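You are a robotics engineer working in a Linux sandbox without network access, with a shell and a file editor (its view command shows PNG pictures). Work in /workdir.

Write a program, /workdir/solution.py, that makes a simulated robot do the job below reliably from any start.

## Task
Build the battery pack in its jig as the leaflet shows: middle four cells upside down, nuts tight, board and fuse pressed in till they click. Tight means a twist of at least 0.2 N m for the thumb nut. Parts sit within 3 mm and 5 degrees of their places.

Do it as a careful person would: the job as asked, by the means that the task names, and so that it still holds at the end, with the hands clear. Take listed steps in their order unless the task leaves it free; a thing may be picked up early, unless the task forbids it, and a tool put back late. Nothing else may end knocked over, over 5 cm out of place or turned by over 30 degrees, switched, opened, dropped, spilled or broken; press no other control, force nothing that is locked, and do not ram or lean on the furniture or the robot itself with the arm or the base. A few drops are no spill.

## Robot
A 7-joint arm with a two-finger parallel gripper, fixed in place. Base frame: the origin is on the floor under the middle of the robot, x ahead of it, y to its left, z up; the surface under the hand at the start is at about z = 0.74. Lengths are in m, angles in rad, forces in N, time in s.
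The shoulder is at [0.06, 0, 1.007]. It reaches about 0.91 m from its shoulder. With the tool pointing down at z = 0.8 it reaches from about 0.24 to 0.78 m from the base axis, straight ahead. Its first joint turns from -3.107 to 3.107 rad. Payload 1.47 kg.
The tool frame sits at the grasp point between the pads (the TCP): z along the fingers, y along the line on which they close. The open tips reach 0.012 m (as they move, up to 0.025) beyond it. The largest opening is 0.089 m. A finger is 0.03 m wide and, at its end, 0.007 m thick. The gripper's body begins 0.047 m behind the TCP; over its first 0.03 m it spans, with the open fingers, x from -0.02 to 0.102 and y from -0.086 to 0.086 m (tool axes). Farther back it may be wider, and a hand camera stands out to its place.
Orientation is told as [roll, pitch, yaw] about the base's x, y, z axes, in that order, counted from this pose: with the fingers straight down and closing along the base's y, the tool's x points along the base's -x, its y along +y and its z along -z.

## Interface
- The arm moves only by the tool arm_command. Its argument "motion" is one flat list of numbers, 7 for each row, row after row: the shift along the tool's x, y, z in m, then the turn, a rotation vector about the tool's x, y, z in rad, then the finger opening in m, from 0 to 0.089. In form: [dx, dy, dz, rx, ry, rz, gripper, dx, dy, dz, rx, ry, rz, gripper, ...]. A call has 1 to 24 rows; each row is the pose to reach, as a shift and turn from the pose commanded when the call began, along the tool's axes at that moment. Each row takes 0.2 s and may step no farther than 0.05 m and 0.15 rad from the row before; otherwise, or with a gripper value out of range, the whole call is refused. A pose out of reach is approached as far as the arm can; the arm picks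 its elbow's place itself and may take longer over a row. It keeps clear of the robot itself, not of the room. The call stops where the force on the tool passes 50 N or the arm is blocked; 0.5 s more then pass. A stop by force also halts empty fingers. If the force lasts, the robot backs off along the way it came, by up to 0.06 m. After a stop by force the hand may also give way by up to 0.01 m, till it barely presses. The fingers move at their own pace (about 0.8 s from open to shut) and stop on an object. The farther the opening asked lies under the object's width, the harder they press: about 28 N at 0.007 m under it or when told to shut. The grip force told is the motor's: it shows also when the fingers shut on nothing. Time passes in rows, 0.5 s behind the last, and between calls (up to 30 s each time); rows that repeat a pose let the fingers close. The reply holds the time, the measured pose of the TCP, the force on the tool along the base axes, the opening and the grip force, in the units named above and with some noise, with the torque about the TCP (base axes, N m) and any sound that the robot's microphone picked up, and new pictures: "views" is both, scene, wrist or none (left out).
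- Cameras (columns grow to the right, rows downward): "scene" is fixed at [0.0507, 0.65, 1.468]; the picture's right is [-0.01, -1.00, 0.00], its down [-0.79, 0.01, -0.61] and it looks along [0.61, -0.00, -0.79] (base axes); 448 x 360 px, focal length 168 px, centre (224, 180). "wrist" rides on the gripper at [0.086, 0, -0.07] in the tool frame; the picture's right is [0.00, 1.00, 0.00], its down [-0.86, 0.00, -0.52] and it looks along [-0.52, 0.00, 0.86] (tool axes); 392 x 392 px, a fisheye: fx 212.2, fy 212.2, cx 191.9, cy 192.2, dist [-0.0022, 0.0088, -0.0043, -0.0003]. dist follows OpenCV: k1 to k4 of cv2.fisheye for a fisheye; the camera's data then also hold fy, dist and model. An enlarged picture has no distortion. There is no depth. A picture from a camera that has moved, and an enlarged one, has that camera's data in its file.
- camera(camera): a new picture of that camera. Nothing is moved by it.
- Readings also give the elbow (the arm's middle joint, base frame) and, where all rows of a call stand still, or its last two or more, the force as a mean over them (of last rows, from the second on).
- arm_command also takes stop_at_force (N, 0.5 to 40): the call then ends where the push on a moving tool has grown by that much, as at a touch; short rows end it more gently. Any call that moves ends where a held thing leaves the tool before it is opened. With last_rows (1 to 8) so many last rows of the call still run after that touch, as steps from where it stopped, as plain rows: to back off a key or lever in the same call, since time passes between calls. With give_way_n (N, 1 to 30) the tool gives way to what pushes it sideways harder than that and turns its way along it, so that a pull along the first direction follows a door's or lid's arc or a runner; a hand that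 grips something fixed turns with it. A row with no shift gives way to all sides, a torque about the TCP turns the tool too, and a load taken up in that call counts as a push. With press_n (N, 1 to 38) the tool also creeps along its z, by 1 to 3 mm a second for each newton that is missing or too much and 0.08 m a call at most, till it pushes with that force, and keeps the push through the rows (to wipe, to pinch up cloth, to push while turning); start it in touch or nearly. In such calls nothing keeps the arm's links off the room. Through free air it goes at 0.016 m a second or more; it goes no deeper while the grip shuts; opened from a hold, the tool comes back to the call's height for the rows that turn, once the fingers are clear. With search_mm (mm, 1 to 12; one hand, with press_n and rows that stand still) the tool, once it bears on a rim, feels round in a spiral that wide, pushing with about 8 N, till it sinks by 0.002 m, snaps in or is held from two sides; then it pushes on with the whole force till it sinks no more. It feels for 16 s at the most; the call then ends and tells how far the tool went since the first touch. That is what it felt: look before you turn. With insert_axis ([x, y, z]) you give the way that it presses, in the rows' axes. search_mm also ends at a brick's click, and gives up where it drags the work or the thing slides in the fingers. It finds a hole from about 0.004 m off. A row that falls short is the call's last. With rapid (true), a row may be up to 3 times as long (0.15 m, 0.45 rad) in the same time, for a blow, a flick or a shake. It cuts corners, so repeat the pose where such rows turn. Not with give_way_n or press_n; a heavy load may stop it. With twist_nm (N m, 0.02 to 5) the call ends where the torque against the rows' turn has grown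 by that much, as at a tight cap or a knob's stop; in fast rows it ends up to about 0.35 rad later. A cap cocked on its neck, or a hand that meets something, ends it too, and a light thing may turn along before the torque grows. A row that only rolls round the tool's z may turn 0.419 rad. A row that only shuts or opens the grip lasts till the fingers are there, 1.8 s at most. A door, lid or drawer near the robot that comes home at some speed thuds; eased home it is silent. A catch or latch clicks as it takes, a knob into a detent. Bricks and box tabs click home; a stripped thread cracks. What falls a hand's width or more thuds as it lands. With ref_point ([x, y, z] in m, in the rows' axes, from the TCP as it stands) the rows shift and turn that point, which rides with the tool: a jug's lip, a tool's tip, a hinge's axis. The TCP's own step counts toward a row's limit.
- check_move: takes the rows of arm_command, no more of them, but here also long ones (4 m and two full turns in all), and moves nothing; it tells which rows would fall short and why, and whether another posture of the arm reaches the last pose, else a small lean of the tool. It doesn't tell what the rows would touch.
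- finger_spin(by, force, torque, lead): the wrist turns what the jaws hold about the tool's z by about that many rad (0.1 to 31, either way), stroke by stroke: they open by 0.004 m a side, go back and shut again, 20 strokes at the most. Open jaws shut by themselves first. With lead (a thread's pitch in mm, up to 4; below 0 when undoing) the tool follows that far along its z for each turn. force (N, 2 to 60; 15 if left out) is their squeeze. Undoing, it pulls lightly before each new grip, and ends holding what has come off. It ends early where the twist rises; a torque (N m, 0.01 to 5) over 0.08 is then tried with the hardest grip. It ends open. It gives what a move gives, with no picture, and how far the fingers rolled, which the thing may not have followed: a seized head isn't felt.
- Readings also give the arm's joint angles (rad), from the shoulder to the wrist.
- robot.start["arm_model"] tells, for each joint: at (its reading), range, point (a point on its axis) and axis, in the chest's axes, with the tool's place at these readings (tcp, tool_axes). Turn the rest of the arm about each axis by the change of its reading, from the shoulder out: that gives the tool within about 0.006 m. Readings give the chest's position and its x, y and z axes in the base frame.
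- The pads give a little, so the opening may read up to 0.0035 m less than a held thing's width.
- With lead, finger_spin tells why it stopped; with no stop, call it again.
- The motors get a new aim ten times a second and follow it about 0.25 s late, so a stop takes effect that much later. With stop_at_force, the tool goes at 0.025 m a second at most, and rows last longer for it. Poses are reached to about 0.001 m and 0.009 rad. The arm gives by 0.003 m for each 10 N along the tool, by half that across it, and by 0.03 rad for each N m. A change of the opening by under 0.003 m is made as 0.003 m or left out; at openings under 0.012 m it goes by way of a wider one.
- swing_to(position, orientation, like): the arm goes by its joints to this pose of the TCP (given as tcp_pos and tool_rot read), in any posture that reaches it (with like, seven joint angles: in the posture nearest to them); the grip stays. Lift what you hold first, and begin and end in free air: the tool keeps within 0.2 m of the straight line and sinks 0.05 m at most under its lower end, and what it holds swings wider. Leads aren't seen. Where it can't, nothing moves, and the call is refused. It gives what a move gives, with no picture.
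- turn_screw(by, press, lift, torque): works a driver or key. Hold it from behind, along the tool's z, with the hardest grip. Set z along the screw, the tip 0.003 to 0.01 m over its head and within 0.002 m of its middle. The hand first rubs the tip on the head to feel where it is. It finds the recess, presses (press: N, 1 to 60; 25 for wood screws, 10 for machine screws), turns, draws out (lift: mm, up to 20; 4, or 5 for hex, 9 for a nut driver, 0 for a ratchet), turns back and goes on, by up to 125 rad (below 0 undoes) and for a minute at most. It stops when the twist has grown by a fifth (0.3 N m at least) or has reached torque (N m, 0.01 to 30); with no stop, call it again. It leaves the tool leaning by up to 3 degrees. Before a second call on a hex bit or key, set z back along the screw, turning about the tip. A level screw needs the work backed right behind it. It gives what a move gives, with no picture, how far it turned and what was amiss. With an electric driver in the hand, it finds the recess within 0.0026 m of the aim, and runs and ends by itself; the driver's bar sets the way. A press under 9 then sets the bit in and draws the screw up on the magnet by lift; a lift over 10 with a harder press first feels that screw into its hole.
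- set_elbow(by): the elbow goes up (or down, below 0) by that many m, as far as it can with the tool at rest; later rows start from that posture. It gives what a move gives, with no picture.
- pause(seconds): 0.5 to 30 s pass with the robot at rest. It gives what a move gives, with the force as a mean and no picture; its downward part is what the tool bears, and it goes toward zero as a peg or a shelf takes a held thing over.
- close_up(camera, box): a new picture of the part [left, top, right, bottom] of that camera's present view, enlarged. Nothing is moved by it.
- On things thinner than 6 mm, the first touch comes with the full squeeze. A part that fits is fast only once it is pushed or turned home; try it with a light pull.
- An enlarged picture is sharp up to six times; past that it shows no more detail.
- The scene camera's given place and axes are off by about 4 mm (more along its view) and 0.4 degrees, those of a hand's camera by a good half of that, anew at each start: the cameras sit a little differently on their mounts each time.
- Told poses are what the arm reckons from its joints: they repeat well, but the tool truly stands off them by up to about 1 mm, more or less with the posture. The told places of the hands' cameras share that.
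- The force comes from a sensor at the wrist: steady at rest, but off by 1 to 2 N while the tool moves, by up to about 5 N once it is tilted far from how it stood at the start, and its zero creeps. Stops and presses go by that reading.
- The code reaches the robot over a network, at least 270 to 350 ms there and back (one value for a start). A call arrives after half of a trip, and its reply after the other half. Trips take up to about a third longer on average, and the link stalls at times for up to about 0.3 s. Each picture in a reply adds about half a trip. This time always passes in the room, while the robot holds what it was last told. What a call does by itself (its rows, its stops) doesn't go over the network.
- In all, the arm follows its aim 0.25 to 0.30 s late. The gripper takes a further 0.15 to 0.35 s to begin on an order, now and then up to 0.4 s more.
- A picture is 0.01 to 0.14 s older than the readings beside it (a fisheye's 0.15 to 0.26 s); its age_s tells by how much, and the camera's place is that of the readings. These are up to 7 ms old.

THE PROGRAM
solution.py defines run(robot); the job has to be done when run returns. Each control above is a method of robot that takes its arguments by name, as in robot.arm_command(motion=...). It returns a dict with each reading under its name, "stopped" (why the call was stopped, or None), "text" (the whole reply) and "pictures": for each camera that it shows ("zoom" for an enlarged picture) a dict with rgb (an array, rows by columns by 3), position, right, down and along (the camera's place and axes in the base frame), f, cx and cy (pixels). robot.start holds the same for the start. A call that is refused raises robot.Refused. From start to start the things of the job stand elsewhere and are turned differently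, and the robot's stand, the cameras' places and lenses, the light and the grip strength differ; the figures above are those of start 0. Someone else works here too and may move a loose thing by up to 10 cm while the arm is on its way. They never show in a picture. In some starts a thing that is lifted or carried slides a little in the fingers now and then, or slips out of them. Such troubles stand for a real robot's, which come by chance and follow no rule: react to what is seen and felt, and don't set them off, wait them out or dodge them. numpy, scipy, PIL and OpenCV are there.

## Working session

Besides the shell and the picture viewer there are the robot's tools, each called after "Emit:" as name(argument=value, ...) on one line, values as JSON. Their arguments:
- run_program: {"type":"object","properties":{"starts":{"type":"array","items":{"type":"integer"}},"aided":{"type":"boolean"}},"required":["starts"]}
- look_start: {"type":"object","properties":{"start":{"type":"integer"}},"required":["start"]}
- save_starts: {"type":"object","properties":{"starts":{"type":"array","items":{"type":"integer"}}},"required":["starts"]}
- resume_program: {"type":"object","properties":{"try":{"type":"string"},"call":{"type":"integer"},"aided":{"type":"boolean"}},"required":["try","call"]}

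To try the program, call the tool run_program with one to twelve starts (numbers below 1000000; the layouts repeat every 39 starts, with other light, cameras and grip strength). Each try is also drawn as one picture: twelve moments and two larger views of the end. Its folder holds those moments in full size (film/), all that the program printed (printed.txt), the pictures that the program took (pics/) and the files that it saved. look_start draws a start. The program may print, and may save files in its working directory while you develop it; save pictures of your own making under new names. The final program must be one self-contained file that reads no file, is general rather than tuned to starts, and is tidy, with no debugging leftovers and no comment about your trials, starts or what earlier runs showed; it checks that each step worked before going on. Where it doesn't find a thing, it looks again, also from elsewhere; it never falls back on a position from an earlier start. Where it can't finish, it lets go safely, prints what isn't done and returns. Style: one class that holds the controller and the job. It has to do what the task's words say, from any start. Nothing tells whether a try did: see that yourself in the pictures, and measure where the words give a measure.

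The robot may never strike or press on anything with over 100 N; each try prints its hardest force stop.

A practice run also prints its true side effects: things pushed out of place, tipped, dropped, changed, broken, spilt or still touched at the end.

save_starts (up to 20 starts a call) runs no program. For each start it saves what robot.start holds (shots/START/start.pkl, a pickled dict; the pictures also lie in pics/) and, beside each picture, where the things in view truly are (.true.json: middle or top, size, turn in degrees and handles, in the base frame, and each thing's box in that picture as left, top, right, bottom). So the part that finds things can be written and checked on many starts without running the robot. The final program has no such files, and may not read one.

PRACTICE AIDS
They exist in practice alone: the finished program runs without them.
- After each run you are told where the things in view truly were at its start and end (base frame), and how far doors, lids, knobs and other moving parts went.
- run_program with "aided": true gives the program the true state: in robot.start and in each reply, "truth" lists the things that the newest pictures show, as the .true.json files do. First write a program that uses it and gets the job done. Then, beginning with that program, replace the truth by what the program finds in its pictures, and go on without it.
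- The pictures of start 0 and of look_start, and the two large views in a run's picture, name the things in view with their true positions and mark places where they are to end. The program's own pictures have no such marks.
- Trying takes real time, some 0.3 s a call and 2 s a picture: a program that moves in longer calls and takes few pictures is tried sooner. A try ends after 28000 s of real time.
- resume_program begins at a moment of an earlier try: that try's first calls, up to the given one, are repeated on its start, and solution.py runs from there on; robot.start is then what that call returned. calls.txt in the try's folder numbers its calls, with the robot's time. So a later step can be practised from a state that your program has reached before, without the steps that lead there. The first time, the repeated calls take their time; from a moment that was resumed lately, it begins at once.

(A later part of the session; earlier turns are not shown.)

```bash
cd /workdir; cat src/4_arm.py src/5_see.py
```

```text
# ---------------------------------------------------------------- the job

CRUISE = TABLE + 0.135
HOVER = 0.06
ATTEMPTS = 7
SPARE = 0.013
RAKE = 0.012
MAP_STEP, MAP_REACH = 0.004, 1.1
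FIXED = (LEAFLET, JIG, TRAY, REST)
CARRIERS = (LID, UPPER, BOARD)
SINGLE = (*CARRIERS, LONG_STRIP, SHORT_STRIP)
ON_SURFACE = [0.01, 0.01, 0.0002, 0.002, 0.002, 0.2]
ANYHOW = [0.005, 0.005, 0.005, 0.1, 0.1, 0.2]
LEANING = [0.003, 0.003, 0.0004, 0.04, 0.04, 0.01]
IN_PLACE = [0.001, 0.001, 0.0004, 0.005, 0.005, 0.01]
GIVE = np.array([0.00015, 0.00015, 0.0003])
PROBES = [(0, 0), (1.4, 0), (-1.4, 0), (0, 1.4), (0, -1.4), (2.8, 0), (-2.8, 0), (2, 2), (-2, -2), (2, -2), (-2, 2)]
TIGHT = 0.35
SEEN = 0.25


class PackBuilder:
    """Drives the arm, keeps a map of the things on the table and builds the pack.

    A step that doesn't work out raises RuntimeError and is then tried again.
    """

    def __init__(self, robot):
        self.robot, self.arm = robot, arm_of(robot.start)
        self.things, self.shunned, self.avoided = [], [], []
        self.jig = self.held = self.grasp = self.lost = None
        self.clicked, self.idle = False, np.zeros(3)
        self.mat = np.zeros((round(2 * MAP_REACH / MAP_STEP),) * 2, bool)
        self.note(robot.start)
        self.aim, self.opening = self.tool, OPEN
        self.lens = robot.start["pictures"]["wrist"]
        self.mount, self.mount_error = inv(self.tool) @ camera_pose(self.lens), np.eye(4)

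    # ------------------------------------------------------------ moving

    def note(self, reply):
        self.tool = pose(*reply["tcp_pos"])
        self.tool[:3, :3] = Rotation.from_euler("xyz", reply["tool_rot"]).as_matrix() @ FINGERS_DOWN
        self.joints, self.gap = np.array(reply["joint angles"]), reply["finger_gap"]
        self.force = np.array(reply["contact_force"])
        self.clicked |= any(sound in str(reply.get("heard")) for sound in ("snap", "click"))
        if self.held:
            self.held.pose = self.tool @ inv(self.grasp.tool)
        return reply

    def call(self, control, **arguments):
        """Runs one of the robot's controls that move, and notes its readings."""
        try:
            return self.note(getattr(self.robot, control)(**arguments))
        except self.robot.Refused as refusal:
            raise RuntimeError(f"{control} was refused: {refusal}") from None

    def follow(self, way, **options):
        """Goes through these poses, a row for each. Gives the reply; "stopped" tells of a stop."""
        for first in range(0, len(way), 24):
            rows = [[*untwist(inv(self.aim) @ T), self.opening] for T in way[first:first + 24]]
            reply = self.call("arm_command", motion=np.ravel(rows).tolist(), **options)
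            self.aim = way[first + len(rows) - 1]
            if reply["stopped"] or norm(self.aim[:3, 3] - self.tool[:3, 3]) > 0.002:
                self.aim = self.tool
            if reply["stopped"]:
                break
        if self.held and (self.is_empty(self.grasp) or "left the tool" in (reply["stopped"] or "")):
            self.forget(self.held)
            self.lost, self.held = self.held, None
            raise RuntimeError(f"the {self.lost.part.name} slipped out of the fingers")
        return reply

    def is_empty(self, grasp):
        """Whether the fingers have closed farther than they can with this grasp."""
        return self.gap < max(grasp.width - 0.0045, grasp.width / 4)

    def line(self, start, goal, pace):
        step = untwist(inv(start) @ goal)
        count = int(np.ceil(max(norm(step[:3]) / pace, norm(step[3:]) / 0.12, 0.5)))
        return [start @ twist(step * k / count) for k in range(1, count + 1)]

    def move(self, goal, pace=0.03):
        """Goes straight to a pose through free air."""
        for _ in range(2):
            stopped = self.follow(self.line(self.aim, goal, pace))["stopped"]
            if stopped or norm(goal[:3, 3] - self.tool[:3, 3]) < 0.002:
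                break
        if stopped or norm(goal[:3, 3] - self.tool[:3, 3]) > 0.005:
            self.shunned.append(goal)
            raise RuntimeError(f"the arm didn't get where it should: {stopped}")

    def feel(self, goal, force=6, pace=0.003):
        """Goes straight down to a pose, or till it touches something. Gives how far it stayed short."""
        self.idle = self.force
        self.follow(self.line(self.aim, goal, pace), stop_at_force=force)
        return self.tool[2, 3] - goal[2, 3]

    def push(self, force, way=0.01, over=None):
        """Presses down with this force, or till the tool has sunk by way.

        The tool gives way to the sides; only a little, if it is to stay over a pose. A load that is
        far too great is taken off straight back along the arm's strain.
        """
        floor = self.tool[2, 3] - way
        for _ in range(16):
            excess = self.force - self.idle - [0, 0, force]
            if (abs(excess[2]) < 2.5 and (over is not None or norm(excess[:2]) < 4.5)) or self.tool[2, 3] < floor:
                break
            step = self.tool[:3, :3] @ (GIVE * (excess @ self.tool[:3, :3]))
            if over is not None:
                step[:2] = 0.4 * step[:2] + 0.7 * (over - self.tool)[:2, 3]
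            step[2] = np.clip(step[2], -0.003, 0.008)
            if excess[2] > 8:
                strain = (self.tool - self.aim)[:3, 3]
                step = max(step, strain * excess[2] / (force + excess[2]), key=lambda step: step[2])
            aim = pose(*step) @ self.aim
            if not self.follow(self.line(self.aim, aim, 0.015))["stopped"]:
                self.aim = aim

    def settle(self, goal, within=0.00035):
        """Comes down to a pose anew till it is met closely, as the arm leaves out very small steps.

        With a load, it is the load's origin that has to meet its place.
        """
        aim, spot, self.idle = goal, inv(self.grasp.tool)[:3, 3] if self.held else np.zeros(3), self.force
        for attempt in range(8):
            error = apply(goal - self.tool, spot)[:2]
            there = abs(goal[2, 3] - self.tool[2, 3]) < MM and angle_between(goal, self.tool) < 0.007
            if there and norm(error) < within * (1 + attempt / 8):
                return
            aim = pose(*error * (0, 0.8, 0.4)[min(attempt, 2)]) @ aim
            aside = pose(0.002, -0.002, 0.006) @ aim @ pose(yaw=0.02 * (-1) ** attempt)
            self.follow([aside, aside, raised(aim, 0.005), raised(aim, 0.003), raised(aim, 0.0015), aim])
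            if self.force[2] > self.idle[2] + 5:
                self.aim = aim
                self.move(raised(aim, 0.01))
                raise RuntimeError("the hand met something where there should be room")

    def grip(self, opening):
        self.opening = float(np.clip(opening, 0, OPEN))
        self.follow([self.aim])

    def aloft(self, tool):
        """A pose over this one at which the hand and its load clear all but the leaflet, as far as it is in reach."""
        lift = max(0.0, CRUISE - self.body(tool)[:, 2].min())
        inward = self.arm.points[0, :2] - tool[:2, 3]
        for share, way in product((1, 0.6, 0.3), (0, 0.01, -0.01, 0.02, -0.02, 0.04, -0.04, 0.07, -0.07)):
            over = pose(*inward / norm(inward) * way * share, lift * share) @ tool
            if posture(self.arm, over) is not None:
                return over
        return tool

    def swing(self, goal, splits=3):
        """Goes to a pose by the joints, by way of further poses if need be. Tells whether it found a way."""
        joints = posture(self.arm, goal)
        if joints is None:
            return False
        way = [forward(self.arm, angles)[0] for angles in np.linspace(self.joints, joints, 17)]
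        if self.is_clear(way[1:-1], 0.015):
            angles = Rotation.from_matrix(goal[:3, :3] @ FINGERS_DOWN).as_euler("xyz")
            try:
                reply = self.call("swing_to", position=goal[:3, 3].tolist(), orientation=angles.tolist(),
                                  like=joints.tolist())
            except RuntimeError:
                pass
            else:
                self.aim = self.tool if reply["stopped"] else goal
                if reply["stopped"]:
                    self.follow([self.aim])
                    raise RuntimeError(f"a swing was stopped: {reply['stopped']}")
                return True
        middle, shoulder = way[8].copy(), self.arm.points[0, :2]
        out = (way[0][:2, 3] + goal[:2, 3]) / 2 - shoulder
        middle[:2, 3] = shoulder + out * np.clip(norm(out), 0.42, 0.52) / norm(out)
        middle[2, 3] = max(way[0][2, 3], goal[2, 3]) + 0.02
        return splits > 0 and self.swing(self.aloft(middle), splits - 1) and self.swing(goal, splits - 1)

    def travel(self, goal):
        """Goes to a pose: straight where it is near and the way is clear, else up, across and down."""
        near = apart(self.aim, goal) < 0.12 and angle_between(self.aim, goal) < 0.3
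        if not (near and self.is_clear(self.line(self.aim, goal, 0.01), 0.006)):
            self.rise()
            if not self.swing(self.aloft(goal)):
                self.shunned.append(goal)
                raise RuntimeError("there is no clear way to a pose")
        if norm(untwist(inv(self.aim) @ goal)) > 1e-4:
            self.move(goal)

    def rise(self):
        over = self.aloft(self.aim)
        if over[2, 3] > self.aim[2, 3] + 0.005:
            self.move(over)

    # ------------------------------------------------------------ room for the hand

    def body(self, tool):
        """Points on the hand and on what it holds, with the tool at this pose."""
        points = list(hand_skin(round(self.gap, 3)))
        if self.held:
            points.append(apply(inv(self.grasp.tool), self.held.part.skin))
        return apply(tool, np.vstack(points))

    def room(self, points, own=None):
        """The least distance, up to 3 cm, of these points from the table and the things on the map."""
        least = min(0.03, points[:, 2].min() - TABLE)
        for thing in self.things:
            if thing is not own and thing is not self.held and thing.part is not TUMBLED:
                ends = apply(thing.pose, thing.part.corners)
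                near = points[((points > ends.min(0) - least) & (points < ends.max(0) + least)).all(1)]
                if len(near):
                    near = apply(inv(thing.pose), near)
                    least = min(least, *[distance_to(solid, near).min() for solid in thing.part.solids])
        return least

    def is_clear(self, way, margin):
        return all(self.room(self.body(tool)) > margin for tool in way)

    def has_room(self, tool, width, spare, own=None):
        """Whether the hand, gripping this width and opened by spare, keeps clear of everything."""
        for gap in (width + spare, width):
            fingers, rest = (apply(tool, points) for points in hand_skin(round(gap, 3)))
            if self.room(fingers + [0, 0, 0.0015], own) < 0.002 or self.room(rest, own) < 0.007:
                return False
        return True

    def reaches(self, tool):
        """Whether the arm gets to this pose and to the one from which it comes down to it."""
        if any(apart(tool, bad) < 0.02 and angle_between(tool, bad) < 0.1 for bad in self.shunned):
            return False
        low = posture(self.arm, tool)
        high = None if low is None else posture(self.arm, raised(tool, HOVER))
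        return high is not None and np.abs(high - low).max() < 0.8

    def equals(self, part, T):
        """The poses that a part's symmetry makes the same as T."""
        return [T @ pose(yaw=yaw) for yaw in turns((part.symmetry or 24) if upright(T) else 1)]

    def ways_to_take(self, thing, grasps, shift=np.eye(4)):
        """The poses of a (shifted) thing, grasps and openings with which the hand can take it, best first."""
        for grasp in grasps:
            poses = [T for T in self.equals(thing.part, shift @ thing.pose) if self.reaches(T @ grasp.tool)]
            poses.sort(key=lambda T: angle_between(T @ grasp.tool, self.aim))
            for spare, T in product((SPARE + 0.005, SPARE, SPARE - 0.006), poses):
                if self.has_room(T @ grasp.tool, grasp.width, spare, thing):
                    yield T, grasp, min(spare, SPARE)

    def free_spots(self, size):
        """Places on the mat, in easy reach, with this much room around them; the roomiest first."""
        free = self.mat.astype(np.uint8)
        for thing in self.things:
            if thing is not self.held:
                corners = (apply(thing.pose, thing.part.corners)[:, 1::-1] + MAP_REACH) / MAP_STEP
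                cv2.fillConvexPoly(free, cv2.convexHull(corners.astype(np.int32)), 0)
        for spot in self.avoided:
            cv2.circle(free, [int(v) for v in (spot[::-1] + MAP_REACH) / MAP_STEP], 3, 0, -1)
        room = cv2.distanceTransform(free, cv2.DIST_L2, 5)[::5, ::5] * MAP_STEP
        spots, room = np.argwhere(room > size) * 5 * MAP_STEP - MAP_REACH, room[room > size]
        radius = norm(spots - self.arm.points[0, :2], axis=1)
        cost = 0.05 * norm(spots - self.jig.pose[:2, 3], axis=1) - np.minimum(room, 0.08)
        easy = (radius > 0.33) & (radius < 0.62)
        return spots[easy][cost[easy].argsort()][:60]

    # ------------------------------------------------------------ looking

    def view_of(self, picture):
        self.tool = camera_pose(picture) @ inv(self.mount)
        if self.held:
            self.held.pose = self.tool @ inv(self.grasp.tool)
        view = make_view(picture, camera_pose(picture) @ self.mount_error)
        view.blockers = [(None, self.tool, hand_solids(self.gap))]
        view.blockers += [(thing, thing.pose, thing.part.solids) for thing in self.things]
        return view

    def close_up(self, points):
        """An enlarged view of the place of these points."""
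        pixels = project(make_view(self.lens, self.tool @ self.mount @ self.mount_error), points)
        size = len(self.lens["rgb"])
        half = np.clip(np.ptp(pixels, axis=0).max() / 2 + 10, size / 12, size / 2 - 30)
        middle = np.clip((pixels.min(0) + pixels.max(0)) / 2, half, size - half)
        reply = self.robot.close_up(camera="wrist", box=[int(v) for v in (*middle - half, *middle + half)])
        return self.view_of(reply["pictures"]["zoom"])

    def viewpoint(self, target, heading, tilt, distance):
        """The tool's pose at which the camera looks at a point from this far."""
        tool = tool_pose(0, 0, 0, heading, tilt)
        return pose(*(target - apply(tool @ self.mount, [0, 0, distance]))) @ tool

    def viewpoints(self, target, distance):
        """The free poses from which the camera looks down at a point, the handiest first."""
        tools = [self.viewpoint(target, heading_of(self.aim) + turn, tilt, distance)
                 for tilt in (15, 0, 30, 45, 60) for turn in sorted(wrap(turns(12)), key=abs)]
        tools = [tool for tool in tools if self.reaches(tool) and self.is_clear([tool], 0.015)]
< truncated lines 296-328 >
...AP_STEP, 0, len(self.mat) - 1).astype(int).T)

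    def is_loose(self, thing):
        return not thing.in_pack and thing is not self.held

    def loose(self, part):
        return [thing for thing in self.things if thing.part.name == part.name and self.is_loose(thing)]

    def add(self, part, T, score=1.0):
        self.things.append(SimpleNamespace(part=part, pose=T, score=score, doubts=0, in_pack=False))
        return self.things[-1]

    def forget(self, thing):
        self.things = [other for other in self.things if other is not thing]

    def update(self, view, part):
        """Moves, adds and drops the map's things of one kind by what a view shows."""
        found = []
        for score, T in candidates(view, part, TABLE + 0.018 * (part is LID), 0.45):
            T = self.grounded(view, part, T)
            anchors = apply(T, part.marks[0][0]) + [0, 0, 0.002]
            if (in_sight(view, anchors) & steep(view, anchors, 1.4)).mean() > 0.6 and not self.clashes(part, T):
                found.append((score, T))
        middle, size = part.corners.mean(0), np.ptp(part.corners, axis=0)[:2].max()
        for thing in self.loose(part):
            away = [norm(apply(T, middle) - apply(thing.pose, middle)) for _, T in found]
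            if away and min(away) < max(0.012, 0.15 * size):
                score, T = found.pop(int(np.argmin(away)))
                if score > part.sure and (score > thing.score or min(away) > 0.0035):
                    thing.part, thing.score = part, score
                    thing.pose = self.refined(view, thing, T)
            elif part not in FIXED and (self.in_plain_sight(view, thing) or self.clashes(part, thing.pose)):
                self.forget(thing)
                self.trace_('gone', thing)  #DBG
        for score, T in found:
            if score > part.sure:
                thing = self.add(part, T, score)
                thing.pose = self.refined(view, thing, T)
                self.trace_('new', thing)  #DBG
        for thing in sorted(self.loose(part), key=lambda thing: (thing.doubts, -thing.score))[1:]:
            if part in FIXED or (part in SINGLE and thing.score < 0.9):
                self.forget(thing)
        for lid in self.loose(LID) if part is LID else ():
            rest = (self.loose(REST) or [self.add(REST, lid.pose)])[0]
            rest.pose = lid.pose if apart(rest.pose, lid.pose) < 0.015 else rest.pose

    def clashes(self, part, T):
        """Whether a part at this pose would stand inside a big thing that stays put, or is a piece of another.

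        A leaflet that turns its back on the robot is the table's edge.
        """
        if part is LEAFLET:
            return apply(inv(T), self.arm.points[0])[1] > 0
        if part in FIXED or part is LID:
            return False
        if part is TUMBLED and any(norm(apply(thing.pose, points)[:, :2] - T[:2, 3], axis=1).min() < 0.023
                                   for thing in self.things for points, colours in thing.part.marks[:1]
                                   if colours & (RED | ORANGE) and thing.part is not TUMBLED):
            return True
        points = apply(T, part.skin)
        inside = [distance_to(solid, apply(inv(thing.pose), points)) < 0 for thing in self.things
                  if thing.part in FIXED and (thing.part, part) != (TRAY, CELL) for solid in thing.part.solids]
        return np.any(inside, 0).mean() > 0.15

    def refined(self, view, thing, T):
        return fit([view], thing, T, ON_SURFACE, 0.005)[0] if len(thing.part.skin) > 100 else T

    def in_plain_sight(self, view, thing):
        points = apply(thing.pose, np.vstack([points for points, _ in thing.part.marks]))
        shown = on_plan(view, points[:, 0] + 1j * points[:, 1], points[:, 2]) > 0
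        return (in_sight(view, points + [0, 0, 0.002], thing) & steep(view, points, 1.0) & shown).mean() > 0.95

    def grounded(self, view, part, T):
        """A pose at a thing's usual height, moved along the line of sight onto what it lies on."""
        eye, seen = view.camera[:3, 3], apply(T, part.marks[0][0]).mean(0)
        if part is LID and any(distance_to(REST.solids[0], apply(inv(rest.pose), [T[:3, 3]])) > 0.015
                               for rest in self.loose(REST)):
            return pose(*(eye - seen) / (eye - seen)[2] * (TABLE - T[2, 3])) @ T
        if part in FIXED or part is LID:
            return T
        for carrier in [thing for kind in CARRIERS + (TRAY, REST) if kind is not part for thing in self.loose(kind)]:
            middle, half, _ = carrier.part.solids[0]
            height = carrier.pose[2, 3] + middle[2] + half[2] - TABLE
            shift = (eye - seen) / (eye - seen)[2] * (0.004 if carrier.part is TRAY and part is CELL else height)
            if (np.abs(apply(inv(carrier.pose), seen + shift) - middle)[:2] < half[:2]).all():
                return pose(*shift) @ T
        return T

    def measure(self, thing):
        """Measures a loose thing in a close-up. Tells whether it is what the map takes it for."""
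        part, T = thing.part, thing.pose
        view, guesses = self.close_up(apply(T, part.corners)), [T]
        if part is SHORT_STRIP:
            guesses.append(T @ CROSSWISE)
        if part is LYING_CELL:
            guesses = [max((T, T @ UPSIDE_DOWN), key=lambda T: shows(view, apply(T, BAND), DARK))]
        if part is LID:
            ways = view.camera[:3, 3] - apply(T, grid((0, -112, 112), [0], [0]))
            guesses = [pose(*way / way[2] * (TABLE + height - T[2, 3])) @ T for way in ways for height in (0.018, 0)]
        if part.name == NUT.name:
            guesses = nut_guesses(view, T)
        T, share = max((best_fit(view, thing, guesses, ON_SURFACE, reach) for reach in (0.003, 0.007)),
                       key=lambda result: result[1])
        if share < 0.7:
            tilted, more = fit([view], thing, T, ANYHOW)
            T, share = (tilted, more) if more > share + 0.15 else (T, share)
        self.debug('measure', view, thing, T, share)  #DBG
        if share > 0.5:
            thing.pose, thing.score = T, 2.0
            if part.name == NUT.name:
                thing.part = min((NUT, NUT_ON_EDGE, NUT_ON_HEAD), key=lambda way: abs(way.rest[2, 2] - T[2, 2]))
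        return share > 0.5

    def views_round(self, point, distance, take_view):
        """Takes views of a point from three sides, as far apart as they can be."""
        tools, views = self.viewpoints(point, distance), []
        self.opening = OPEN
        for _ in range(3):
            away = [min((apart(tool @ self.mount, view.camera) for view in views), default=0) for tool in tools]
            self.travel(tools[np.argmax(away)])
            views.append(take_view())
        return views

    def find_perched(self, part, near):
        """Looks round a pose for a part that has come to lie on something, and gives it if there is one."""
        views, middle = self.views_round(np.r_[near[:2, 3], TABLE + 0.04], 0.26, self.look), part.corners.mean(0)
        fits = [fit(views, SimpleNamespace(part=part), T, PERCHED, 0.005) for T in perches(views, part, near)]
        for T, share in sorted(fits, key=lambda result: -result[1]):
            high = apply(T - part.rest, middle)[2] > TABLE + 0.006
            print('   perched', self.robot.n, part.name, round(share, 2), apply(T, middle).round(3), np.degrees(np.arccos((T @ inv(part.rest))[2, 2])).round(), high, self.clashes(part, T))  #DBG
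            if share > 0.65 and high and not self.clashes(part, T):
                for thing in self.loose(part):
                    if norm(apply(T - thing.pose, middle)) < 0.02:
                        self.forget(thing)
                return self.add(part, T)
        return None

    def measure_tumbled(self, fuse):
        """Looks at a fuse from three sides and notes it as tumbled. Gives its body's axes; None if it is none."""
        middle = apply(fuse.pose, fuse.part.corners.mean(0))
        views = self.views_round(middle, 0.19, lambda: self.close_up(middle + grid((-25, 25), (-25, 25), [0])))
        T, miss = min((fit_block(views, FUSE_BODY, colours, middle) for colours in (ORANGE, ORANGE | YELLOW)),
                      key=lambda result: result[1])
        print('   tumbled', self.robot.n, T[:3].round(3).tolist(), miss)  #DBG
        if miss > MM:
            fuse.doubts += 1
            return None
        self.things = [thing for thing in self.things if thing.part not in (FUSE, TUMBLED)] + [fuse]
        fuse.part, fuse.pose = TUMBLED, pose(*T[:3, 3])
        return T[:3, :3].T

    def check_hold(self, view=None):
        """Looks at the held thing and corrects where it is taken to sit in the fingers."""
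        view = view or self.close_up(apply(self.held.pose, self.held.part.corners))
        pinch = self.tool @ pose(z=tip_of(self.gap) - 0.006)
        slacks = ([0.0005, 0.0003, 0.0005, 0.003, 0.006, 0.004], [0.003, 0.0005, 0.004, 0.03, 0.1, 0.01])
        T, share = fit([view], self.held, self.held.pose, slacks[0], 0.002, pinch)
        best = share + 0.15
        for slide, turn in product((0, 0.005), (0, 8, -8)) if share < 0.65 else ():
            guess = raised(pinch @ pitch(turn) @ inv(pinch) @ self.held.pose, -slide)
            slipped, more = fit([view], self.held, guess, slacks[1], 0.004, pinch)
            if more > best:
                T, share, best = slipped, more, more
        self.debug('hold', view, self.held, T, share, pinch)  #DBG
        self.held.pose, self.grasp = T, SimpleNamespace(tool=inv(T) @ self.tool, width=self.grasp.width)
        return share > 0.35

    def find_socket(self, seat):
        """Measures the held fuse and its socket in one close-up. Gives the fuse's seat as it shows there."""
        view = self.close_up(np.vstack([apply(self.held.pose, FUSE.corners), apply(seat, SOCKET.corners)]))
        if not self.check_hold(view):
            raise RuntimeError("the fuse doesn't sit in the fingers as it should")
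        view.blockers = [entry for entry in view.blockers if not entry[0] or entry[0] is self.held]
        socket, guesses = SimpleNamespace(part=SOCKET, pose=seat), [raised(seat, way * MM) for way in (0, 0.8, -0.8)]
        T, share = best_fit(view, socket, guesses, [0.0008] * 3 + [0.001, 0.001, 0.003], 0.0012)
        self.debug('socket', view, socket, T, share, seat)  #DBG
        return T if share > 0.6 else seat

    def sits(self, thing, target):
        """Measures a thing in the pack in a close-up. Tells whether it is at its place."""
        view = self.close_up(apply(target, thing.part.corners))
        T, share = fit([view], thing, target, IN_PLACE, 0.002)
        best = max(share + 0.2, 0.6)
        for slack, reach in ((LEANING, 0.004), (ANYHOW, 0.006)):
            if share < 0.55:
                askew, more = fit([view], thing, target, slack, reach)
                T, share = (askew, more) if more > best else (T, share)
        T = T if share >= 0.55 else target
        self.debug('sits', view, thing, T, share)  #DBG
        thing.pose, thing.score, way, turn = T, share, 0.0027, 4.5
        if thing.part in (CELL, LYING_CELL):
            top, way, turn = T if T[2, 2] > 0 else T @ UPSIDE_DOWN, 0.004, 6
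            if (shows(view, apply(top, circle(6.8, 70, 16)), RED) > 0.25) != (T[2, 2] > 0):
                return False
        return (share > SEEN and norm(apply(T - target, thing.part.corners.mean(0))) < way
                and angle_between(T, target) < np.radians(turn))

    def sits_as_seen_from_above(self, thing, target):
        self.travel(self.viewpoints(apply(target, thing.part.corners.mean(0)), 0.22)[0])
        return self.sits(thing, target)

    def is_seated(self, thing, target):
        return self.sits(thing, target) or self.sits_as_seen_from_above(thing, target)

    def survey(self, wide=False):
        """Looks over the table from a fan of places; wide, also from others, near and far."""
        out = self.jig.pose[:2, 3] - self.arm.points[0, :2]
        fan = [(turn, 0.52, 1.02, 20) for turn in (40, 20, 0, -20, -40)]
        if wide:
            fan = [(turn, radius, 0.98, tilt) for radius, tilt, turns_ in (
                (0.56, 20, range(-60, 61, 20)), (0.34, 0, range(70, -71, -28))) for turn in turns_]
        if wrap(self.joints[0] - np.arctan2(out[1], out[0])) < 0:
            fan.reverse()
        for turn, radius, height, tilt in fan:
            self.look_from(np.arctan2(out[1], out[0]) + np.radians(turn), radius, height, tilt)

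    def look_from(self, azimuth, radius, height, tilt):
        """Looks outwards and down from a place that is told from the shoulder, if the hand gets there."""
        place = self.arm.points[0, :2] + radius * np.array([np.cos(azimuth), np.sin(azimuth)])
        tool = tool_pose(*place, height, azimuth, tilt)
        if self.reaches(tool) and self.is_clear([tool], 0.025):
            with suppress(RuntimeError):
                self.travel(tool)
            self.look()

    def find_jig(self):
        """Looks for the jig, first where the mat shows, then farther and farther round."""
        self.look(self.lens)
        shoulder, searched = self.arm.points[0, :2], False
        for turn, radius in zip((0, -20, 20, 0, -15, 15, -45, 45, -80, 80), [0.44] * 3 + [0.55] * 3 + [0.44] * 4):
            known = [thing.pose[:2, 3] for thing in self.loose(JIG)] or np.argwhere(self.mat) * MAP_STEP - MAP_REACH
            out = (np.mean(known, 0) if len(known) else self.tool[:2, 3]) - shoulder
            azimuth = np.arctan2(out[1], out[0]) + np.radians(turn if searched or not self.loose(JIG) else 0)
            searched = bool(self.loose(JIG))
            self.look_from(azimuth, radius, 1.05, 26)
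            if self.loose(JIG) and self.loose(LEAFLET):
                return
        if not self.loose(JIG):
            raise RuntimeError("the jig isn't to be seen")

    def calibrate(self):
        """Measures the jig from several sides, and with it how the camera sits on its mount."""
        jig = self.loose(JIG)[0]
        middle, views = apply(jig.pose, [0, 0, 0.03]), []
        out = middle[:2] - self.arm.points[0, :2]
        self.mount_error = np.eye(4)
        for turn, tilt in ((-2.7, 0), (-1.6, 0), (0, 30), (0, -12), (1.6, 0), (2.7, 0)):
            tool = self.viewpoint(middle, np.arctan2(out[1], out[0]) + turn, tilt, 0.25)
            if self.reaches(tool) and self.is_clear([tool], 0.02):
                self.travel(tool)
                views.append(self.close_up(apply(jig.pose, grid((-112, 112), (-28, 28), [26]))))
        T, error, share = fit_mount(views, jig)
        for view in views[2:3]: self.debug('jig', view, jig, T, share)  #DBG
        if len(views) < 3 or share < 0.6:
            raise RuntimeError("the jig couldn't be measured")
        self.things = [thing for thing in self.things if thing.part in FIXED and thing.part is not REST]
        self.jig, self.mount_error, jig.pose, jig.in_pack = jig, error, T, True
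```

```bash
cd /workdir; cat src/2_parts.py; sed -n 60,110p runs/046_start22/dbg.txt; tail -20 runs/046_start22/printed.txt
```

```text
# ---------------------------------------------------------------- the parts
#
# A part has marks (points, with the colours that they show) to find it by, and edges to measure it
# by. An edge point is a row: place, tangent, outward direction and the colour step that is expected
# from outside to inside (ANY where it isn't known). All sizes here are in mm.

MAT, GREY, DARK, RED, ORANGE, YELLOW, BLUE, TEAL, OTHER = (1 << k for k in range(9))
ANY = np.zeros(3)
BRIGHTER = np.ones(3) / 3
REDDER = np.array([1.0, -0.6, -0.4])
BLUER = np.array([0.0, -1.0, 1.0])
PALER = np.array([0.0, 0.4, 0.6])

POCKETS = [(x, y) for x in np.arange(-62.5, 63, 25) for y in (12.5, -12.5)]
STUDS = (-96, 96)


def but(colours):
    return 511 & ~colours


def circle(radius, z, count=8):
    return np.c_[radius * np.cos(turns(count)), radius * np.sin(turns(count)), np.full(count, z)] * MM


def border(hx, hy, z, nx, ny):
    return np.vstack([grid(np.linspace(-hx, hx, nx), (-hy, hy), [z]),
                      grid((-hx, hx), np.linspace(-hy, hy, ny + 2)[1:-1], [z])])


def edge_rows(points, tangent, outward, step):
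    return np.hstack([np.broadcast_to(v, points.shape) for v in (points * MM, tangent, outward, step)])


def line(a, b, outward, step, count):
    a, b = np.array(a, float), np.array(b, float)
    points = a + np.outer(np.arange(1, count + 1) / (count + 1), b - a)
    return edge_rows(points, (b - a) / norm(b - a), outward, step)


def ring(x, y, z, radius, step, count=16):
    out = circle(1 / MM, 0, count)
    return edge_rows(out * radius + [x, y, z], np.cross([0, 0, 1], out), out, step)


def rect(x0, x1, y0, y1, z, step, nx, ny):
    return np.vstack([line((x0, y0, z), (x1, y0, z), (0, -1, 0), step, nx),
                      line((x0, y1, z), (x1, y1, z), (0, 1, 0), step, nx),
                      line((x0, y0, z), (x0, y1, z), (-1, 0, 0), step, ny),
                      line((x1, y0, z), (x1, y1, z), (1, 0, 0), step, ny)])


def outline(low, high, eye, step, counts):
    """The edges of a block that stand against the background; counts for those along x, y and z."""
    ends, rows = np.array([low, high], float), [np.zeros((0, 12))]
    for k in np.nonzero(counts)[0]:
        i, j = (k + 1) % 3, (k + 2) % 3
        for si, sj in ((0, 0), (0, 1), (1, 0), (1, 1)):
            a, b, out = ends[0].copy(), ends[1].copy(), np.zeros(3)
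            a[i] = b[i] = ends[si, i]
            a[j] = b[j] = ends[sj, j]
            out[i], out[j] = 2 * si - 1, 2 * sj - 1
            if ((eye - a)[i] * out[i] > 0) != ((eye - a)[j] * out[j] > 0):
                rows.append(line(a, b, out, step, counts[k]))
    return np.vstack(rows)


def flanks(x, y, z0, z1, radius, eye, step, count):
    """The two lines along which an upright cylinder stands against the background."""
    way = eye[:2] - [x, y]
    if norm(way) < 1.5 * radius:
        return np.zeros((0, 12))
    angles = np.arctan2(way[1], way[0]) + np.array([-1, 1]) * np.arccos(radius / norm(way))
    outs = np.c_[np.cos(angles), np.sin(angles), [0, 0]]
    return np.vstack([line(o * radius + [x, y, z0], o * radius + [x, y, z1], o, step, count) for o in outs])


def facing(rows, eye):
    return rows[((eye * MM - rows[:, :3]) * rows[:, 6:9]).sum(1) > 0]


def jig_edges(eye):
    rows = [rect(104, 111, -26, 26, 25.8, REDDER, 2, 14)]
    rows += [ring(x, y, 25.8, 12.1, -BRIGHTER, 12) for x, y in POCKETS]
    for k, x in zip((-1, 1), STUDS):
        rows += [flanks(x, 0, 68, 90, 2.9, eye, ANY, 6), ring(x, 0, 62.8, 5.9, ANY, 12),
                 line((-105, 28 * k, 25.8), (105, 28 * k, 25.8), (0, k, 0), ANY, 20)]
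    return rows


def cell_end(z, plus):
    if plus:
        return [ring(0, 0, z, 9.55, REDDER, 24), ring(0, 0, z, 4.3, PALER, 12)]
    return [ring(0, 0, z, 7.2, BRIGHTER, 24)]


def cell_edges(eye):
    band = facing(ring(0, 0, 9.65, 10.45, PALER, 20), eye)
    band[:, 6:9] = 0, 0, -1
    rows = [flanks(0, 0, 2, 68, 10.45, eye, ANY, 14), band]
    for z, plus, seen in ((69.6, True, eye[2] > 80), (0.4, False, eye[2] < -10)):
        rows += cell_end(z, plus) if seen else [facing(ring(0, 0, z, 10.3, ANY, 24), eye)]
    return rows


def upper_edges(eye):
    return [outline((-112, -28, 0), (112, 28, 14), eye, ANY, (24, 8, 0)),
            rect(104, 111, -26, 26, 14, REDDER, 2, 12),
            rect(-75, 23.8, -25, 25, 14, ANY, 10, 8), rect(26.2, 75, -25, 25, 14, ANY, 5, 8),
            *[ring(x, 0, 14, 3.55, ANY, 10) for x in STUDS]]


def strip_edges(eye, half):
    rows = [rect(-half, half, -23.9, 23.9, 1.4, REDDER, int(half / 2), 12)]
    if abs(eye[1]) > 0.1 * eye[2]:
        y = np.sign(eye[1])
        rows += [line((-5.5, y, 20), (5.5, y, 20), (0, 0, 1), -BRIGHTER, 8),
                 line((8 * y, y, 4), (8 * y, y, 17), (y, 0, 0), -BRIGHTER, 6),
                 line((-8 * y, y, 4), (-8 * y, y, 17), (-y, 0, 0), -BRIGHTER, 6)]
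    return rows


def lid_edges(eye):
    return [outline((-112, -28, 0), (112, 28, 5), eye, ANY, (24, 8, 0)),
            rect(105, 111, -26, 26, 5, np.array([0, -1, 0]), 2, 12),
            *[rect(x - 9.6, x + 9.6, -2.6, 2.6, 5, ANY, 6, 2) for x in (-25, 50)],
            *[ring(x, 0, 5, 3.55, ANY, 10) for x in STUDS]]


def nut_edges(eye):
    slope = eye[2] / norm(eye)
    rows = [ring(0, 0, 15 * (slope > 0), 3.35, ANY, 14)] if abs(slope) > 0.15 else []
    if slope > 0.6:
        return rows + [ring(0, 0, 15, 12.1, ANY, 28)]
    hub = facing(ring(0, 0, 0, 7.5, ANY, 20), eye)
    if slope < -0.6:
        return rows + [hub, ring(0, 0, 4, 12.1, ANY, 28)]
    hub = hub[~hides(box(-12, 12, -12, 12, 4, 15), eye * MM, hub[:, :3])]
    return rows + [hub, flanks(0, 0, 4, 15, 12.9, eye, ANY, 5),
                   *[facing(ring(0, 0, z, 12.3, ANY, 28), eye) for z in (4.1, 14.9)]]


def board_edges(eye):
    rows = [outline((-52, -22, 4), (52, 22, 5.6), eye, BLUER, (22, 10, 0))]
    rows += [line((-23, 13.1 * k, 18.8), (1, 13.1 * k, 18.8), (0, k, 0), BRIGHTER, 6) for k in (-1, 1)]
    rows += [rect(x - 8, x + 8, y - 0.8, y + 0.8, 10.8, np.array([1, 0, -0.3]), 4, 1)
             for x in (-37.5, 37.5) for y in (-3.5, 3.5)]
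    return rows


def fuse_edges(eye):
    body = outline((-1.95, -9.15, 6.7), (1.95, 9.15, 14), eye, REDDER, (0, 10 * (eye[2] > 6), 4))
    head = outline((-2.7, -9.4, 16.7), (2.7, 9.4, 19.08), eye, REDDER, (0, 6, 0))
    rows = [body[body[:, 8] <= 0], head[head[:, 8] > 0]]
    for y in (-4.6, 4.6):
        blade = outline((-0.3, y - 2.65, 0), (0.3, y + 2.65, 6.5), eye, ANY, (0, 5, 3))
        blade = blade[blade[:, 8] <= 0]
        rows.append(blade[~hides(box(-2.1, 2.1, -9.3, 9.3, 6.5, 19), eye * MM, blade[:, :3])])
    return rows


def socket_edges(eye):
    near = np.sign(eye[0])
    rows = [outline((-5, -12, -2.7), (5, 12, 6.5), eye, ANY, (0, 0, 6))]
    for k in (-1, 1):
        rows += [line((5 * k, -7.5, 6.5), (5 * k, 7.5, 6.5), (k, 0, 0), BRIGHTER * k * near, 8),
                 line((1.8 * k, -7.5, 6.5), (1.8 * k, 7.5, 6.5), (k, 0, 0), -BRIGHTER, 6),
                 line((-5, 8.8 * k, 6.5), (5, 8.8 * k, 6.5), (0, k, 0), -BRIGHTER, 4)]
    return rows


def leaflet_edges(eye):
    return [line((-215, 0, 2), (215, 0, 2), (0, -1, 0), BRIGHTER, 30),
            *[line((215 * k, 0, 2), (215 * k, 70, 133), (k, 0, 0), BRIGHTER, 10) for k in (-1, 1)]]


def part(name, edges, solids, marks, symmetry=1, rest=np.eye(4), grasps=(), rough=(), sure=0.74):
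    """A kind of thing, resting in one way.

    symmetry is the number of equal turns about its z (0 where it is round), and rest its pose over
    the surface. Its grasps serve to put it into the pack, the rough ones only to move it about.
    It counts as seen where its marks agree with a picture by a share of sure.
    """
    points = np.vstack([skin(solid, 0.011) for solid in solids])
    return SimpleNamespace(name=name, edges=edges, solids=solids, marks=marks, symmetry=symmetry, rest=rest,
                           grasps=list(grasps), rough=list(rough), sure=sure, skin=points,
                           corners=np.array(list(product(*zip(points.min(0), points.max(0))))))


def strip(name, half):
    return part(name, lambda eye: strip_edges(eye, half),
                [box(-half, half, -24, 24, 0, 1.5), box(-8, 8, -1, 1, 0, 20)],
                [(border(half - 4, 20, 1.5, int(half / 5), 3), ORANGE),
                 (grid((-half - 4, half + 4), (-16, -8, 0, 8, 16), [1.5]), but(ORANGE)),
                 (grid(np.linspace(6 - half, half - 6, 6), (-28, 28), [1.5]), but(ORANGE))], 2,
                grasps=top_grasps(2, 7, leans=TILTS),
                rough=top_grasps(2, 5, leans=FAR) + top_grasps(16, 4, leans=TILTS + FAR, frame=CROSSWISE)
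                + top_grasps(16, 4, leans=product((0, 15, -15, 30), (8, -8, 15, -15)), frame=CROSSWISE))


def cell(name, marks, **more):
    return part(name, cell_edges, [box(-10.5, 10.5, -10.5, 10.5, 0, 70, 10.5)], marks, 0, **more)


def tipped_nut(rest, grasps):
    """A nut that doesn't stand on its hub. Its grasps serve to turn it over by a quarter."""
    return part(NUT.name, nut_edges, NUT.solids, NUT.marks, 0, rest, grasps,
                top_grasps(26, 2, leans=TILTS + FAR, frame=inv(rest)))


TILTS = [(tilt, 0) for tilt in (0, 10, -10, 20, -20, 30)]
FAR = [(38, 0), (46, 0), (54, 0)]
ROLLS = [(tilt, roll) for roll in (4, -4, 8, -8) for tilt in (0, 12, -12, 24)]
CROSSWISE = pose(yaw=np.pi / 2)
UPSIDE_DOWN = pose(z=0.07, yaw=np.pi) @ pitch(180)
CELL_LYING = pose(z=0.0105) @ LYING @ pose(z=-0.035)
FUSE_LYING = pose(z=0.0022) @ pitch(87.5) @ pose(z=-0.012)
ON_EDGE = pose(z=0.013) @ pitch(-90) @ pose(z=-0.0095)
ON_HEAD = pose(z=0.015, yaw=np.pi) @ pitch(180)
BAND = grid([-9], (-5.5, -2, 2, 5.5), (3, 6.5))
PLUS_END = [slant_grasp(21, tilt, 61, 7) for tilt in (60, 50, 65)]
MINUS_END = [slant_grasp(21, tilt, 61, 7, UPSIDE_DOWN) for tilt in (60, 50, 65)]

LEAFLET = part("leaflet", leaflet_edges,
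               [box(-218, 218, 0.53 * z - 1, 160, z, z + np.clip(z, 7.5, 30))
                for z in (0, 7.5, 15, *range(30, 270, 30))],
               [(grid(np.linspace(-190, 190, 9), [4], [8]), GREY),
                (np.vstack([grid((-207, 207), [0.53 * z], [z]) for z in (15, 35, 55, 75)]), GREY),
                (grid(np.linspace(-200, 200, 11), [-14], [0]), MAT),
                (np.vstack([grid((-230, 230), [0.53 * z - 4], [z]) for z in (5, 20, 35)]), MAT)])
JIG = part("jig", jig_edges,
           [box(-140, 140, -40, 40, -8, 5), box(-120, 120, -37, 37, 0, 12), box(-112, 112, -28, 28, 0, 26),
            *[box(x - 6, x + 6, -6, 6, 0, 63, 6) for x in STUDS],
            *[box(x - 3, x + 3, -3, 3, 0, 93, 3) for x in STUDS]],
           [(grid([107.5], (-20, -14, 14, 20), [26]), RED),
            (grid((-104, -84, 84), (-20, -14, 14, 20), [26]), DARK),
            (grid((-132, 132), (-14, -7, 7, 14), [0]), GREY | YELLOW),
            (grid((-90, -45, 0, 45, 90), (-56, 56), [5]), but(DARK))], rest=pose(z=0.008), sure=0.6)
TRAY = part("tray", lambda eye: [outline((-87, -66, 0), (87, 66, 21), eye, BRIGHTER, (20, 16, 0))],
            [box(-87, 87, -66, 66, 0, 21)],
            [(border(82, 61, 21, 7, 4), GREY | TEAL | RED), (grid((-42, 0, 42), (-21, 21), [21]), but(MAT)),
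             (grid((-98, 98), (-40, -20, 0, 20, 40), [10]), but(GREY)),
             (grid((-60, -30, 0, 30, 60), (-77, 77), [10]), but(GREY))], 2, sure=0.7)
REST = part("lid rest", lambda eye: [outline((-90, -20, -18), (150, 20, 0), eye, BRIGHTER, (24, 6, 0))],
            [box(-90, 150, -20, 20, -18, 0), box(115, 150, -20, 20, 0, 8)],
            [(grid(np.linspace(-84, 144, 12), (-14, 0, 14), [0]), GREY),
             (grid(np.linspace(-80, 140, 8), (-26, 26), [-5]), but(GREY)),
             (grid((-98, 158), (-10, 0, 10), [-5]), but(GREY))], rest=pose(z=0.018))
CELL = cell("cell", [(circle(6.5, 70), RED), (circle(13.5, 70), but(RED)), (grid([0], [0], (20, 35, 50)), but(MAT))],
            grasps=top_grasps(21, 59, headings=[0]) + top_grasps(21, 56, headings=[0], leans=TILTS[1::2]),
            rough=top_grasps(21, 52, headings=[0], leans=FAR), sure=0.9)
LYING_CELL = cell("lying cell", [(grid([-9], (-5, 0, 5), (63, 59, 13)), TEAL), (BAND, DARK),
                                 (grid([-10], [0], np.linspace(20, 52, 5)), TEAL | DARK | GREY),
                                 (np.vstack([grid([0], (-15, 15), (6, 20, 35, 50, 64)), grid([0], (-4, 4), (-9, 79))]),
                                  but(TEAL))],
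                  rest=CELL_LYING,
                  rough=top_grasps(21, 3, (0, 20, -20), leans=TILTS + ROLLS + FAR, frame=inv(CELL_LYING))
                  + top_grasps(70, 3, (0, 7, -7, 12, -12), leans=TILTS + FAR, frame=inv(CELL_LYING) @ CROSSWISE))
UPPER = part("upper cell holder", upper_edges,
             [box(-112, 112, -28, 28, 0, 9.2), *[box(-112, 112, y, y + 3, 0, 14) for y in (-28, 25)],
              *[box(*ends, -28, 28, 0, 14) for ends in ((-112, -75), (23.8, 26.2), (75, 112))]],
             [(grid([107.5], (-20, -10, 0, 10, 20), [14]), RED),
              (grid((-106, -85, 85), (-21, -12, 12, 21), [14]), GREY),
              (grid((-50, -25, 0, 50), [0], [9]), GREY), (border(121, 37, 7, 8, 2), but(GREY))],
             grasps=top_grasps(56, 2, (0, 20, -20, 40, -40), leans=TILTS[:3] + ROLLS),
             rough=top_grasps(56, 2, (60, -60, 85, -85), leans=TILTS + ROLLS))
LID = part("clamp lid", lid_edges, [box(-112, 112, -28, 28, 0, 5)],
           [(grid([108], (-20, -10, 0, 10, 20), [5]), RED | ORANGE),
            (grid(np.linspace(-106, 96, 8), (-21, 21), [5]), YELLOW), (border(119, 35, 3, 8, 2), but(YELLOW))],
           grasps=top_grasps(56, -3, (0, 20, -20, 40, -40)) + top_grasps(56, 0.8, (0, 20, -20))
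           + top_grasps(56, -6, (0, 30, -30), leans=TILTS[1:3] + ROLLS),
           rough=top_grasps(56, 0.8, (50, -50, 80, -80), leans=TILTS + ROLLS))
BOARD = part("circuit board", board_edges,
             [box(-52, 52, -22, 22, 0, 5.6), box(-23, 1, -13.1, 13.1, 0, 18.8), box(11, 21, -12, 12, 0, 14.8)],
             [(np.vstack([grid((-47, -36, 36, 47), (-17, 17), [5.6]), grid((-48, 48), (-10, 10), [5.6])]), BLUE),
              (grid((-19, -11, -3), (-9, 0, 9), [17]), GREY), (grid([16], (-8, -3, 3, 8), [14.8]), DARK),
              (border(57, 27, 4, 6, 2), but(BLUE))],
             grasps=top_grasps(26.2, 8, [-11], leans=TILTS),
             rough=top_grasps(26.2, 7.5, [-11], leans=FAR + ROLLS)
             + [grasp for along, heading in ((-10, 0), (10, np.pi))
                for grasp in top_grasps(44, 7.5, [along], [heading], FAR[1:], pose(-0.001) @ CROSSWISE)])
LONG_STRIP, SHORT_STRIP = strip("long copper strip", 48.2), strip("short copper strip", 23.2)
NUT = part("thumb nut", nut_edges, [box(-13, 13, -13, 13, 0, 15, 13)],
           [(np.vstack([circle(8.5, 15, 10), circle(4, 15)]), YELLOW), (circle(17, 15, 12), but(YELLOW))], 0,
           grasps=top_grasps(26, 4, headings=[0]), rough=top_grasps(26, 2, headings=[0], leans=TILTS[1:] + FAR),
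           sure=0.85)
NUT_ON_EDGE = tipped_nut(ON_EDGE, [slant_grasp(26, 66, 0.5, -1.5, LYING), slant_grasp(26, 62, 2.5, -1.5, LYING)])
NUT_ON_HEAD = tipped_nut(ON_HEAD, [slant_grasp(26, 66, 0, -1, ON_HEAD @ LYING)])
FUSE = part("fuse", fuse_edges, [box(-2.8, 2.8, -9.6, 9.6, 6.5, 19), box(-0.4, 0.4, -7.3, 7.3, 0, 6.5)],
            [(grid([-2], (-6.5, 0, 6.5), (9, 12.5, 16.5)), ORANGE), (grid([0], (-4.6, 4.6), (1.8, 3.6)), GREY),
             (grid([0], (-14, 14), (9, 12.5, 16)), but(ORANGE | RED)),
             (grid([0], (-5, 5), (1.5, 24)), but(ORANGE | RED))],
            2, FUSE_LYING, [slant_grasp(19, tilt, 15.3, 1.6) for tilt in (62, 57)],
            top_grasps(19, 0.8, (1, 9, -7), leans=TILTS[:1], frame=inv(FUSE_LYING))
            + top_grasps(19, 0.8, [1], leans=TILTS[1:] + FAR, frame=inv(FUSE_LYING), deep=4), sure=0.9)
PACK = part("finished pack", None, [box(-112, 112, -28, 28, 0, 98)], [])
SOCKET = part("fuse socket", socket_edges, [box(-5, 5, -12, 12, -2.7, 6.5)], [])
FUSE_BODY = np.array([2.4, 9.3, 6.2]) * MM
TUMBLED = part("tumbled fuse", lambda eye: [np.zeros((0, 12))], [box(-8, 8, -8, 8, -6, 6, 8)],
               [(circle(2.5, 0, 6), ORANGE), (circle(18, 0, 16), but(ORANGE | RED))], 1, pose(z=0.009), sure=0.95)

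# Things are sought in this order: what may hide or carry another comes first.
SOUGHT = [LEAFLET, JIG, TRAY, CELL, UPPER, LID, REST, BOARD, LYING_CELL, LONG_STRIP, SHORT_STRIP, NUT, FUSE, TUMBLED]
== step 19 tightening the first nut again call 543 t 1290.6 cpu 64
  [547] finger_spin [0.3645, 0.4158, 0.8599] F [-0.1, 1.1, 0.3] gap 0.0384 {'stopped': 'the twist at the wrist rose to the torque asked for', 'fingers rolled': 0.506, 'strokes': 2}
== step 20 circuit board call 549 t 1313.5 cpu 64
   insert circuit board drop 0.0 probe 0 0 short 0.0052
   insert circuit board drop 0.0 probe 1.4 0 short -0.0003
   push 12 [0.4351 0.3447 0.8658] [-3.  -1.  10.2] False
  [582] arm_command [0.4349, 0.3445, 0.8648] F [-6.5, -2.7, 19.9] gap 0.026 {'heard': 'snap'}
   push 23 [0.4349 0.3445 0.8648] [-6.5 -2.8 22.5] True
  [589] sits circuit board share 0.98 change [ 0.9 -0.9  0.1] [ 0.  -0.  -0.1] at [0.4419 0.3381 0.841 ] | vs fused circui [-0.1  1.1 -0. ] tilt 0
  [590] sits circuit board share 0.98 change [0.1 0.  0. ] [0. 0. 0.] at [0.4419 0.3381 0.841 ] | vs fused circui [-0.1  1.1 -0. ] tilt 0
== step 21 fuse call 590 t 1369.9 cpu 66
  [603] hold fuse share 0.81 change [-2.6  0.4  1.7] [-0.5 -0.8 -0.1] at [0.3424 0.2562 0.8005] | vs flat fuse [ 1.4 -0.8 -2.5] tilt 87
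   plug 0 settled [-0.29  0.02  9.01]
   plug 12 [-0.54 -0.56  5.24] [-2.6  1.3 10.2] False
   plug 15 [-0.48 -0.52  5.18] [-2.6  2.7 13.7] False
   plug 18 [-0.27 -0.48  5.13] [-3.   2.8 16.4] False
   plug 21 [-0.13 -0.27  5.03] [-3.6  2.8 19.3] False
   plug 24 [-0.03  0.28  4.16] [-3.2  4.9 22.6] False
   plug 27 [0.79 0.38 3.25] [-2.6  6.8 25.1] False
   plug 30 [0.72 0.35 1.55] [-2.2  7.5 23.7] False
   plug eased [0.79 0.5  1.48] [-0.6  1.2  7.9] False
  [650] sits fuse share 0.13 change [-0.  0.  0.] [0. 0. 0.] at [0.4532 0.3267 0.8523] | vs flat fuse [-8.8  5.7  5.3] tilt 74
  [652] sits fuse share 0.04 change [-0.  0.  0.] [0. 0. 0.] at [0.4532 0.3267 0.8523] | vs flat fuse [-8.8  5.7  5.3] tilt 74
fuse: the fuse hasn't stayed in its place
fuse: no fuse is to be seen
fuse: no fuse is to be seen
== end call 730 t 1592.3 cpu 97
   cells 0
[229] cell 7: the lying cell doesn't sit in the fingers as it should
[652] fuse: the fuse hasn't stayed in its place
[690] fuse: no fuse is to be seen
[728] fuse: no fuse is to be seen
[730] == end call 730 t 1592.3 cpu 97
```

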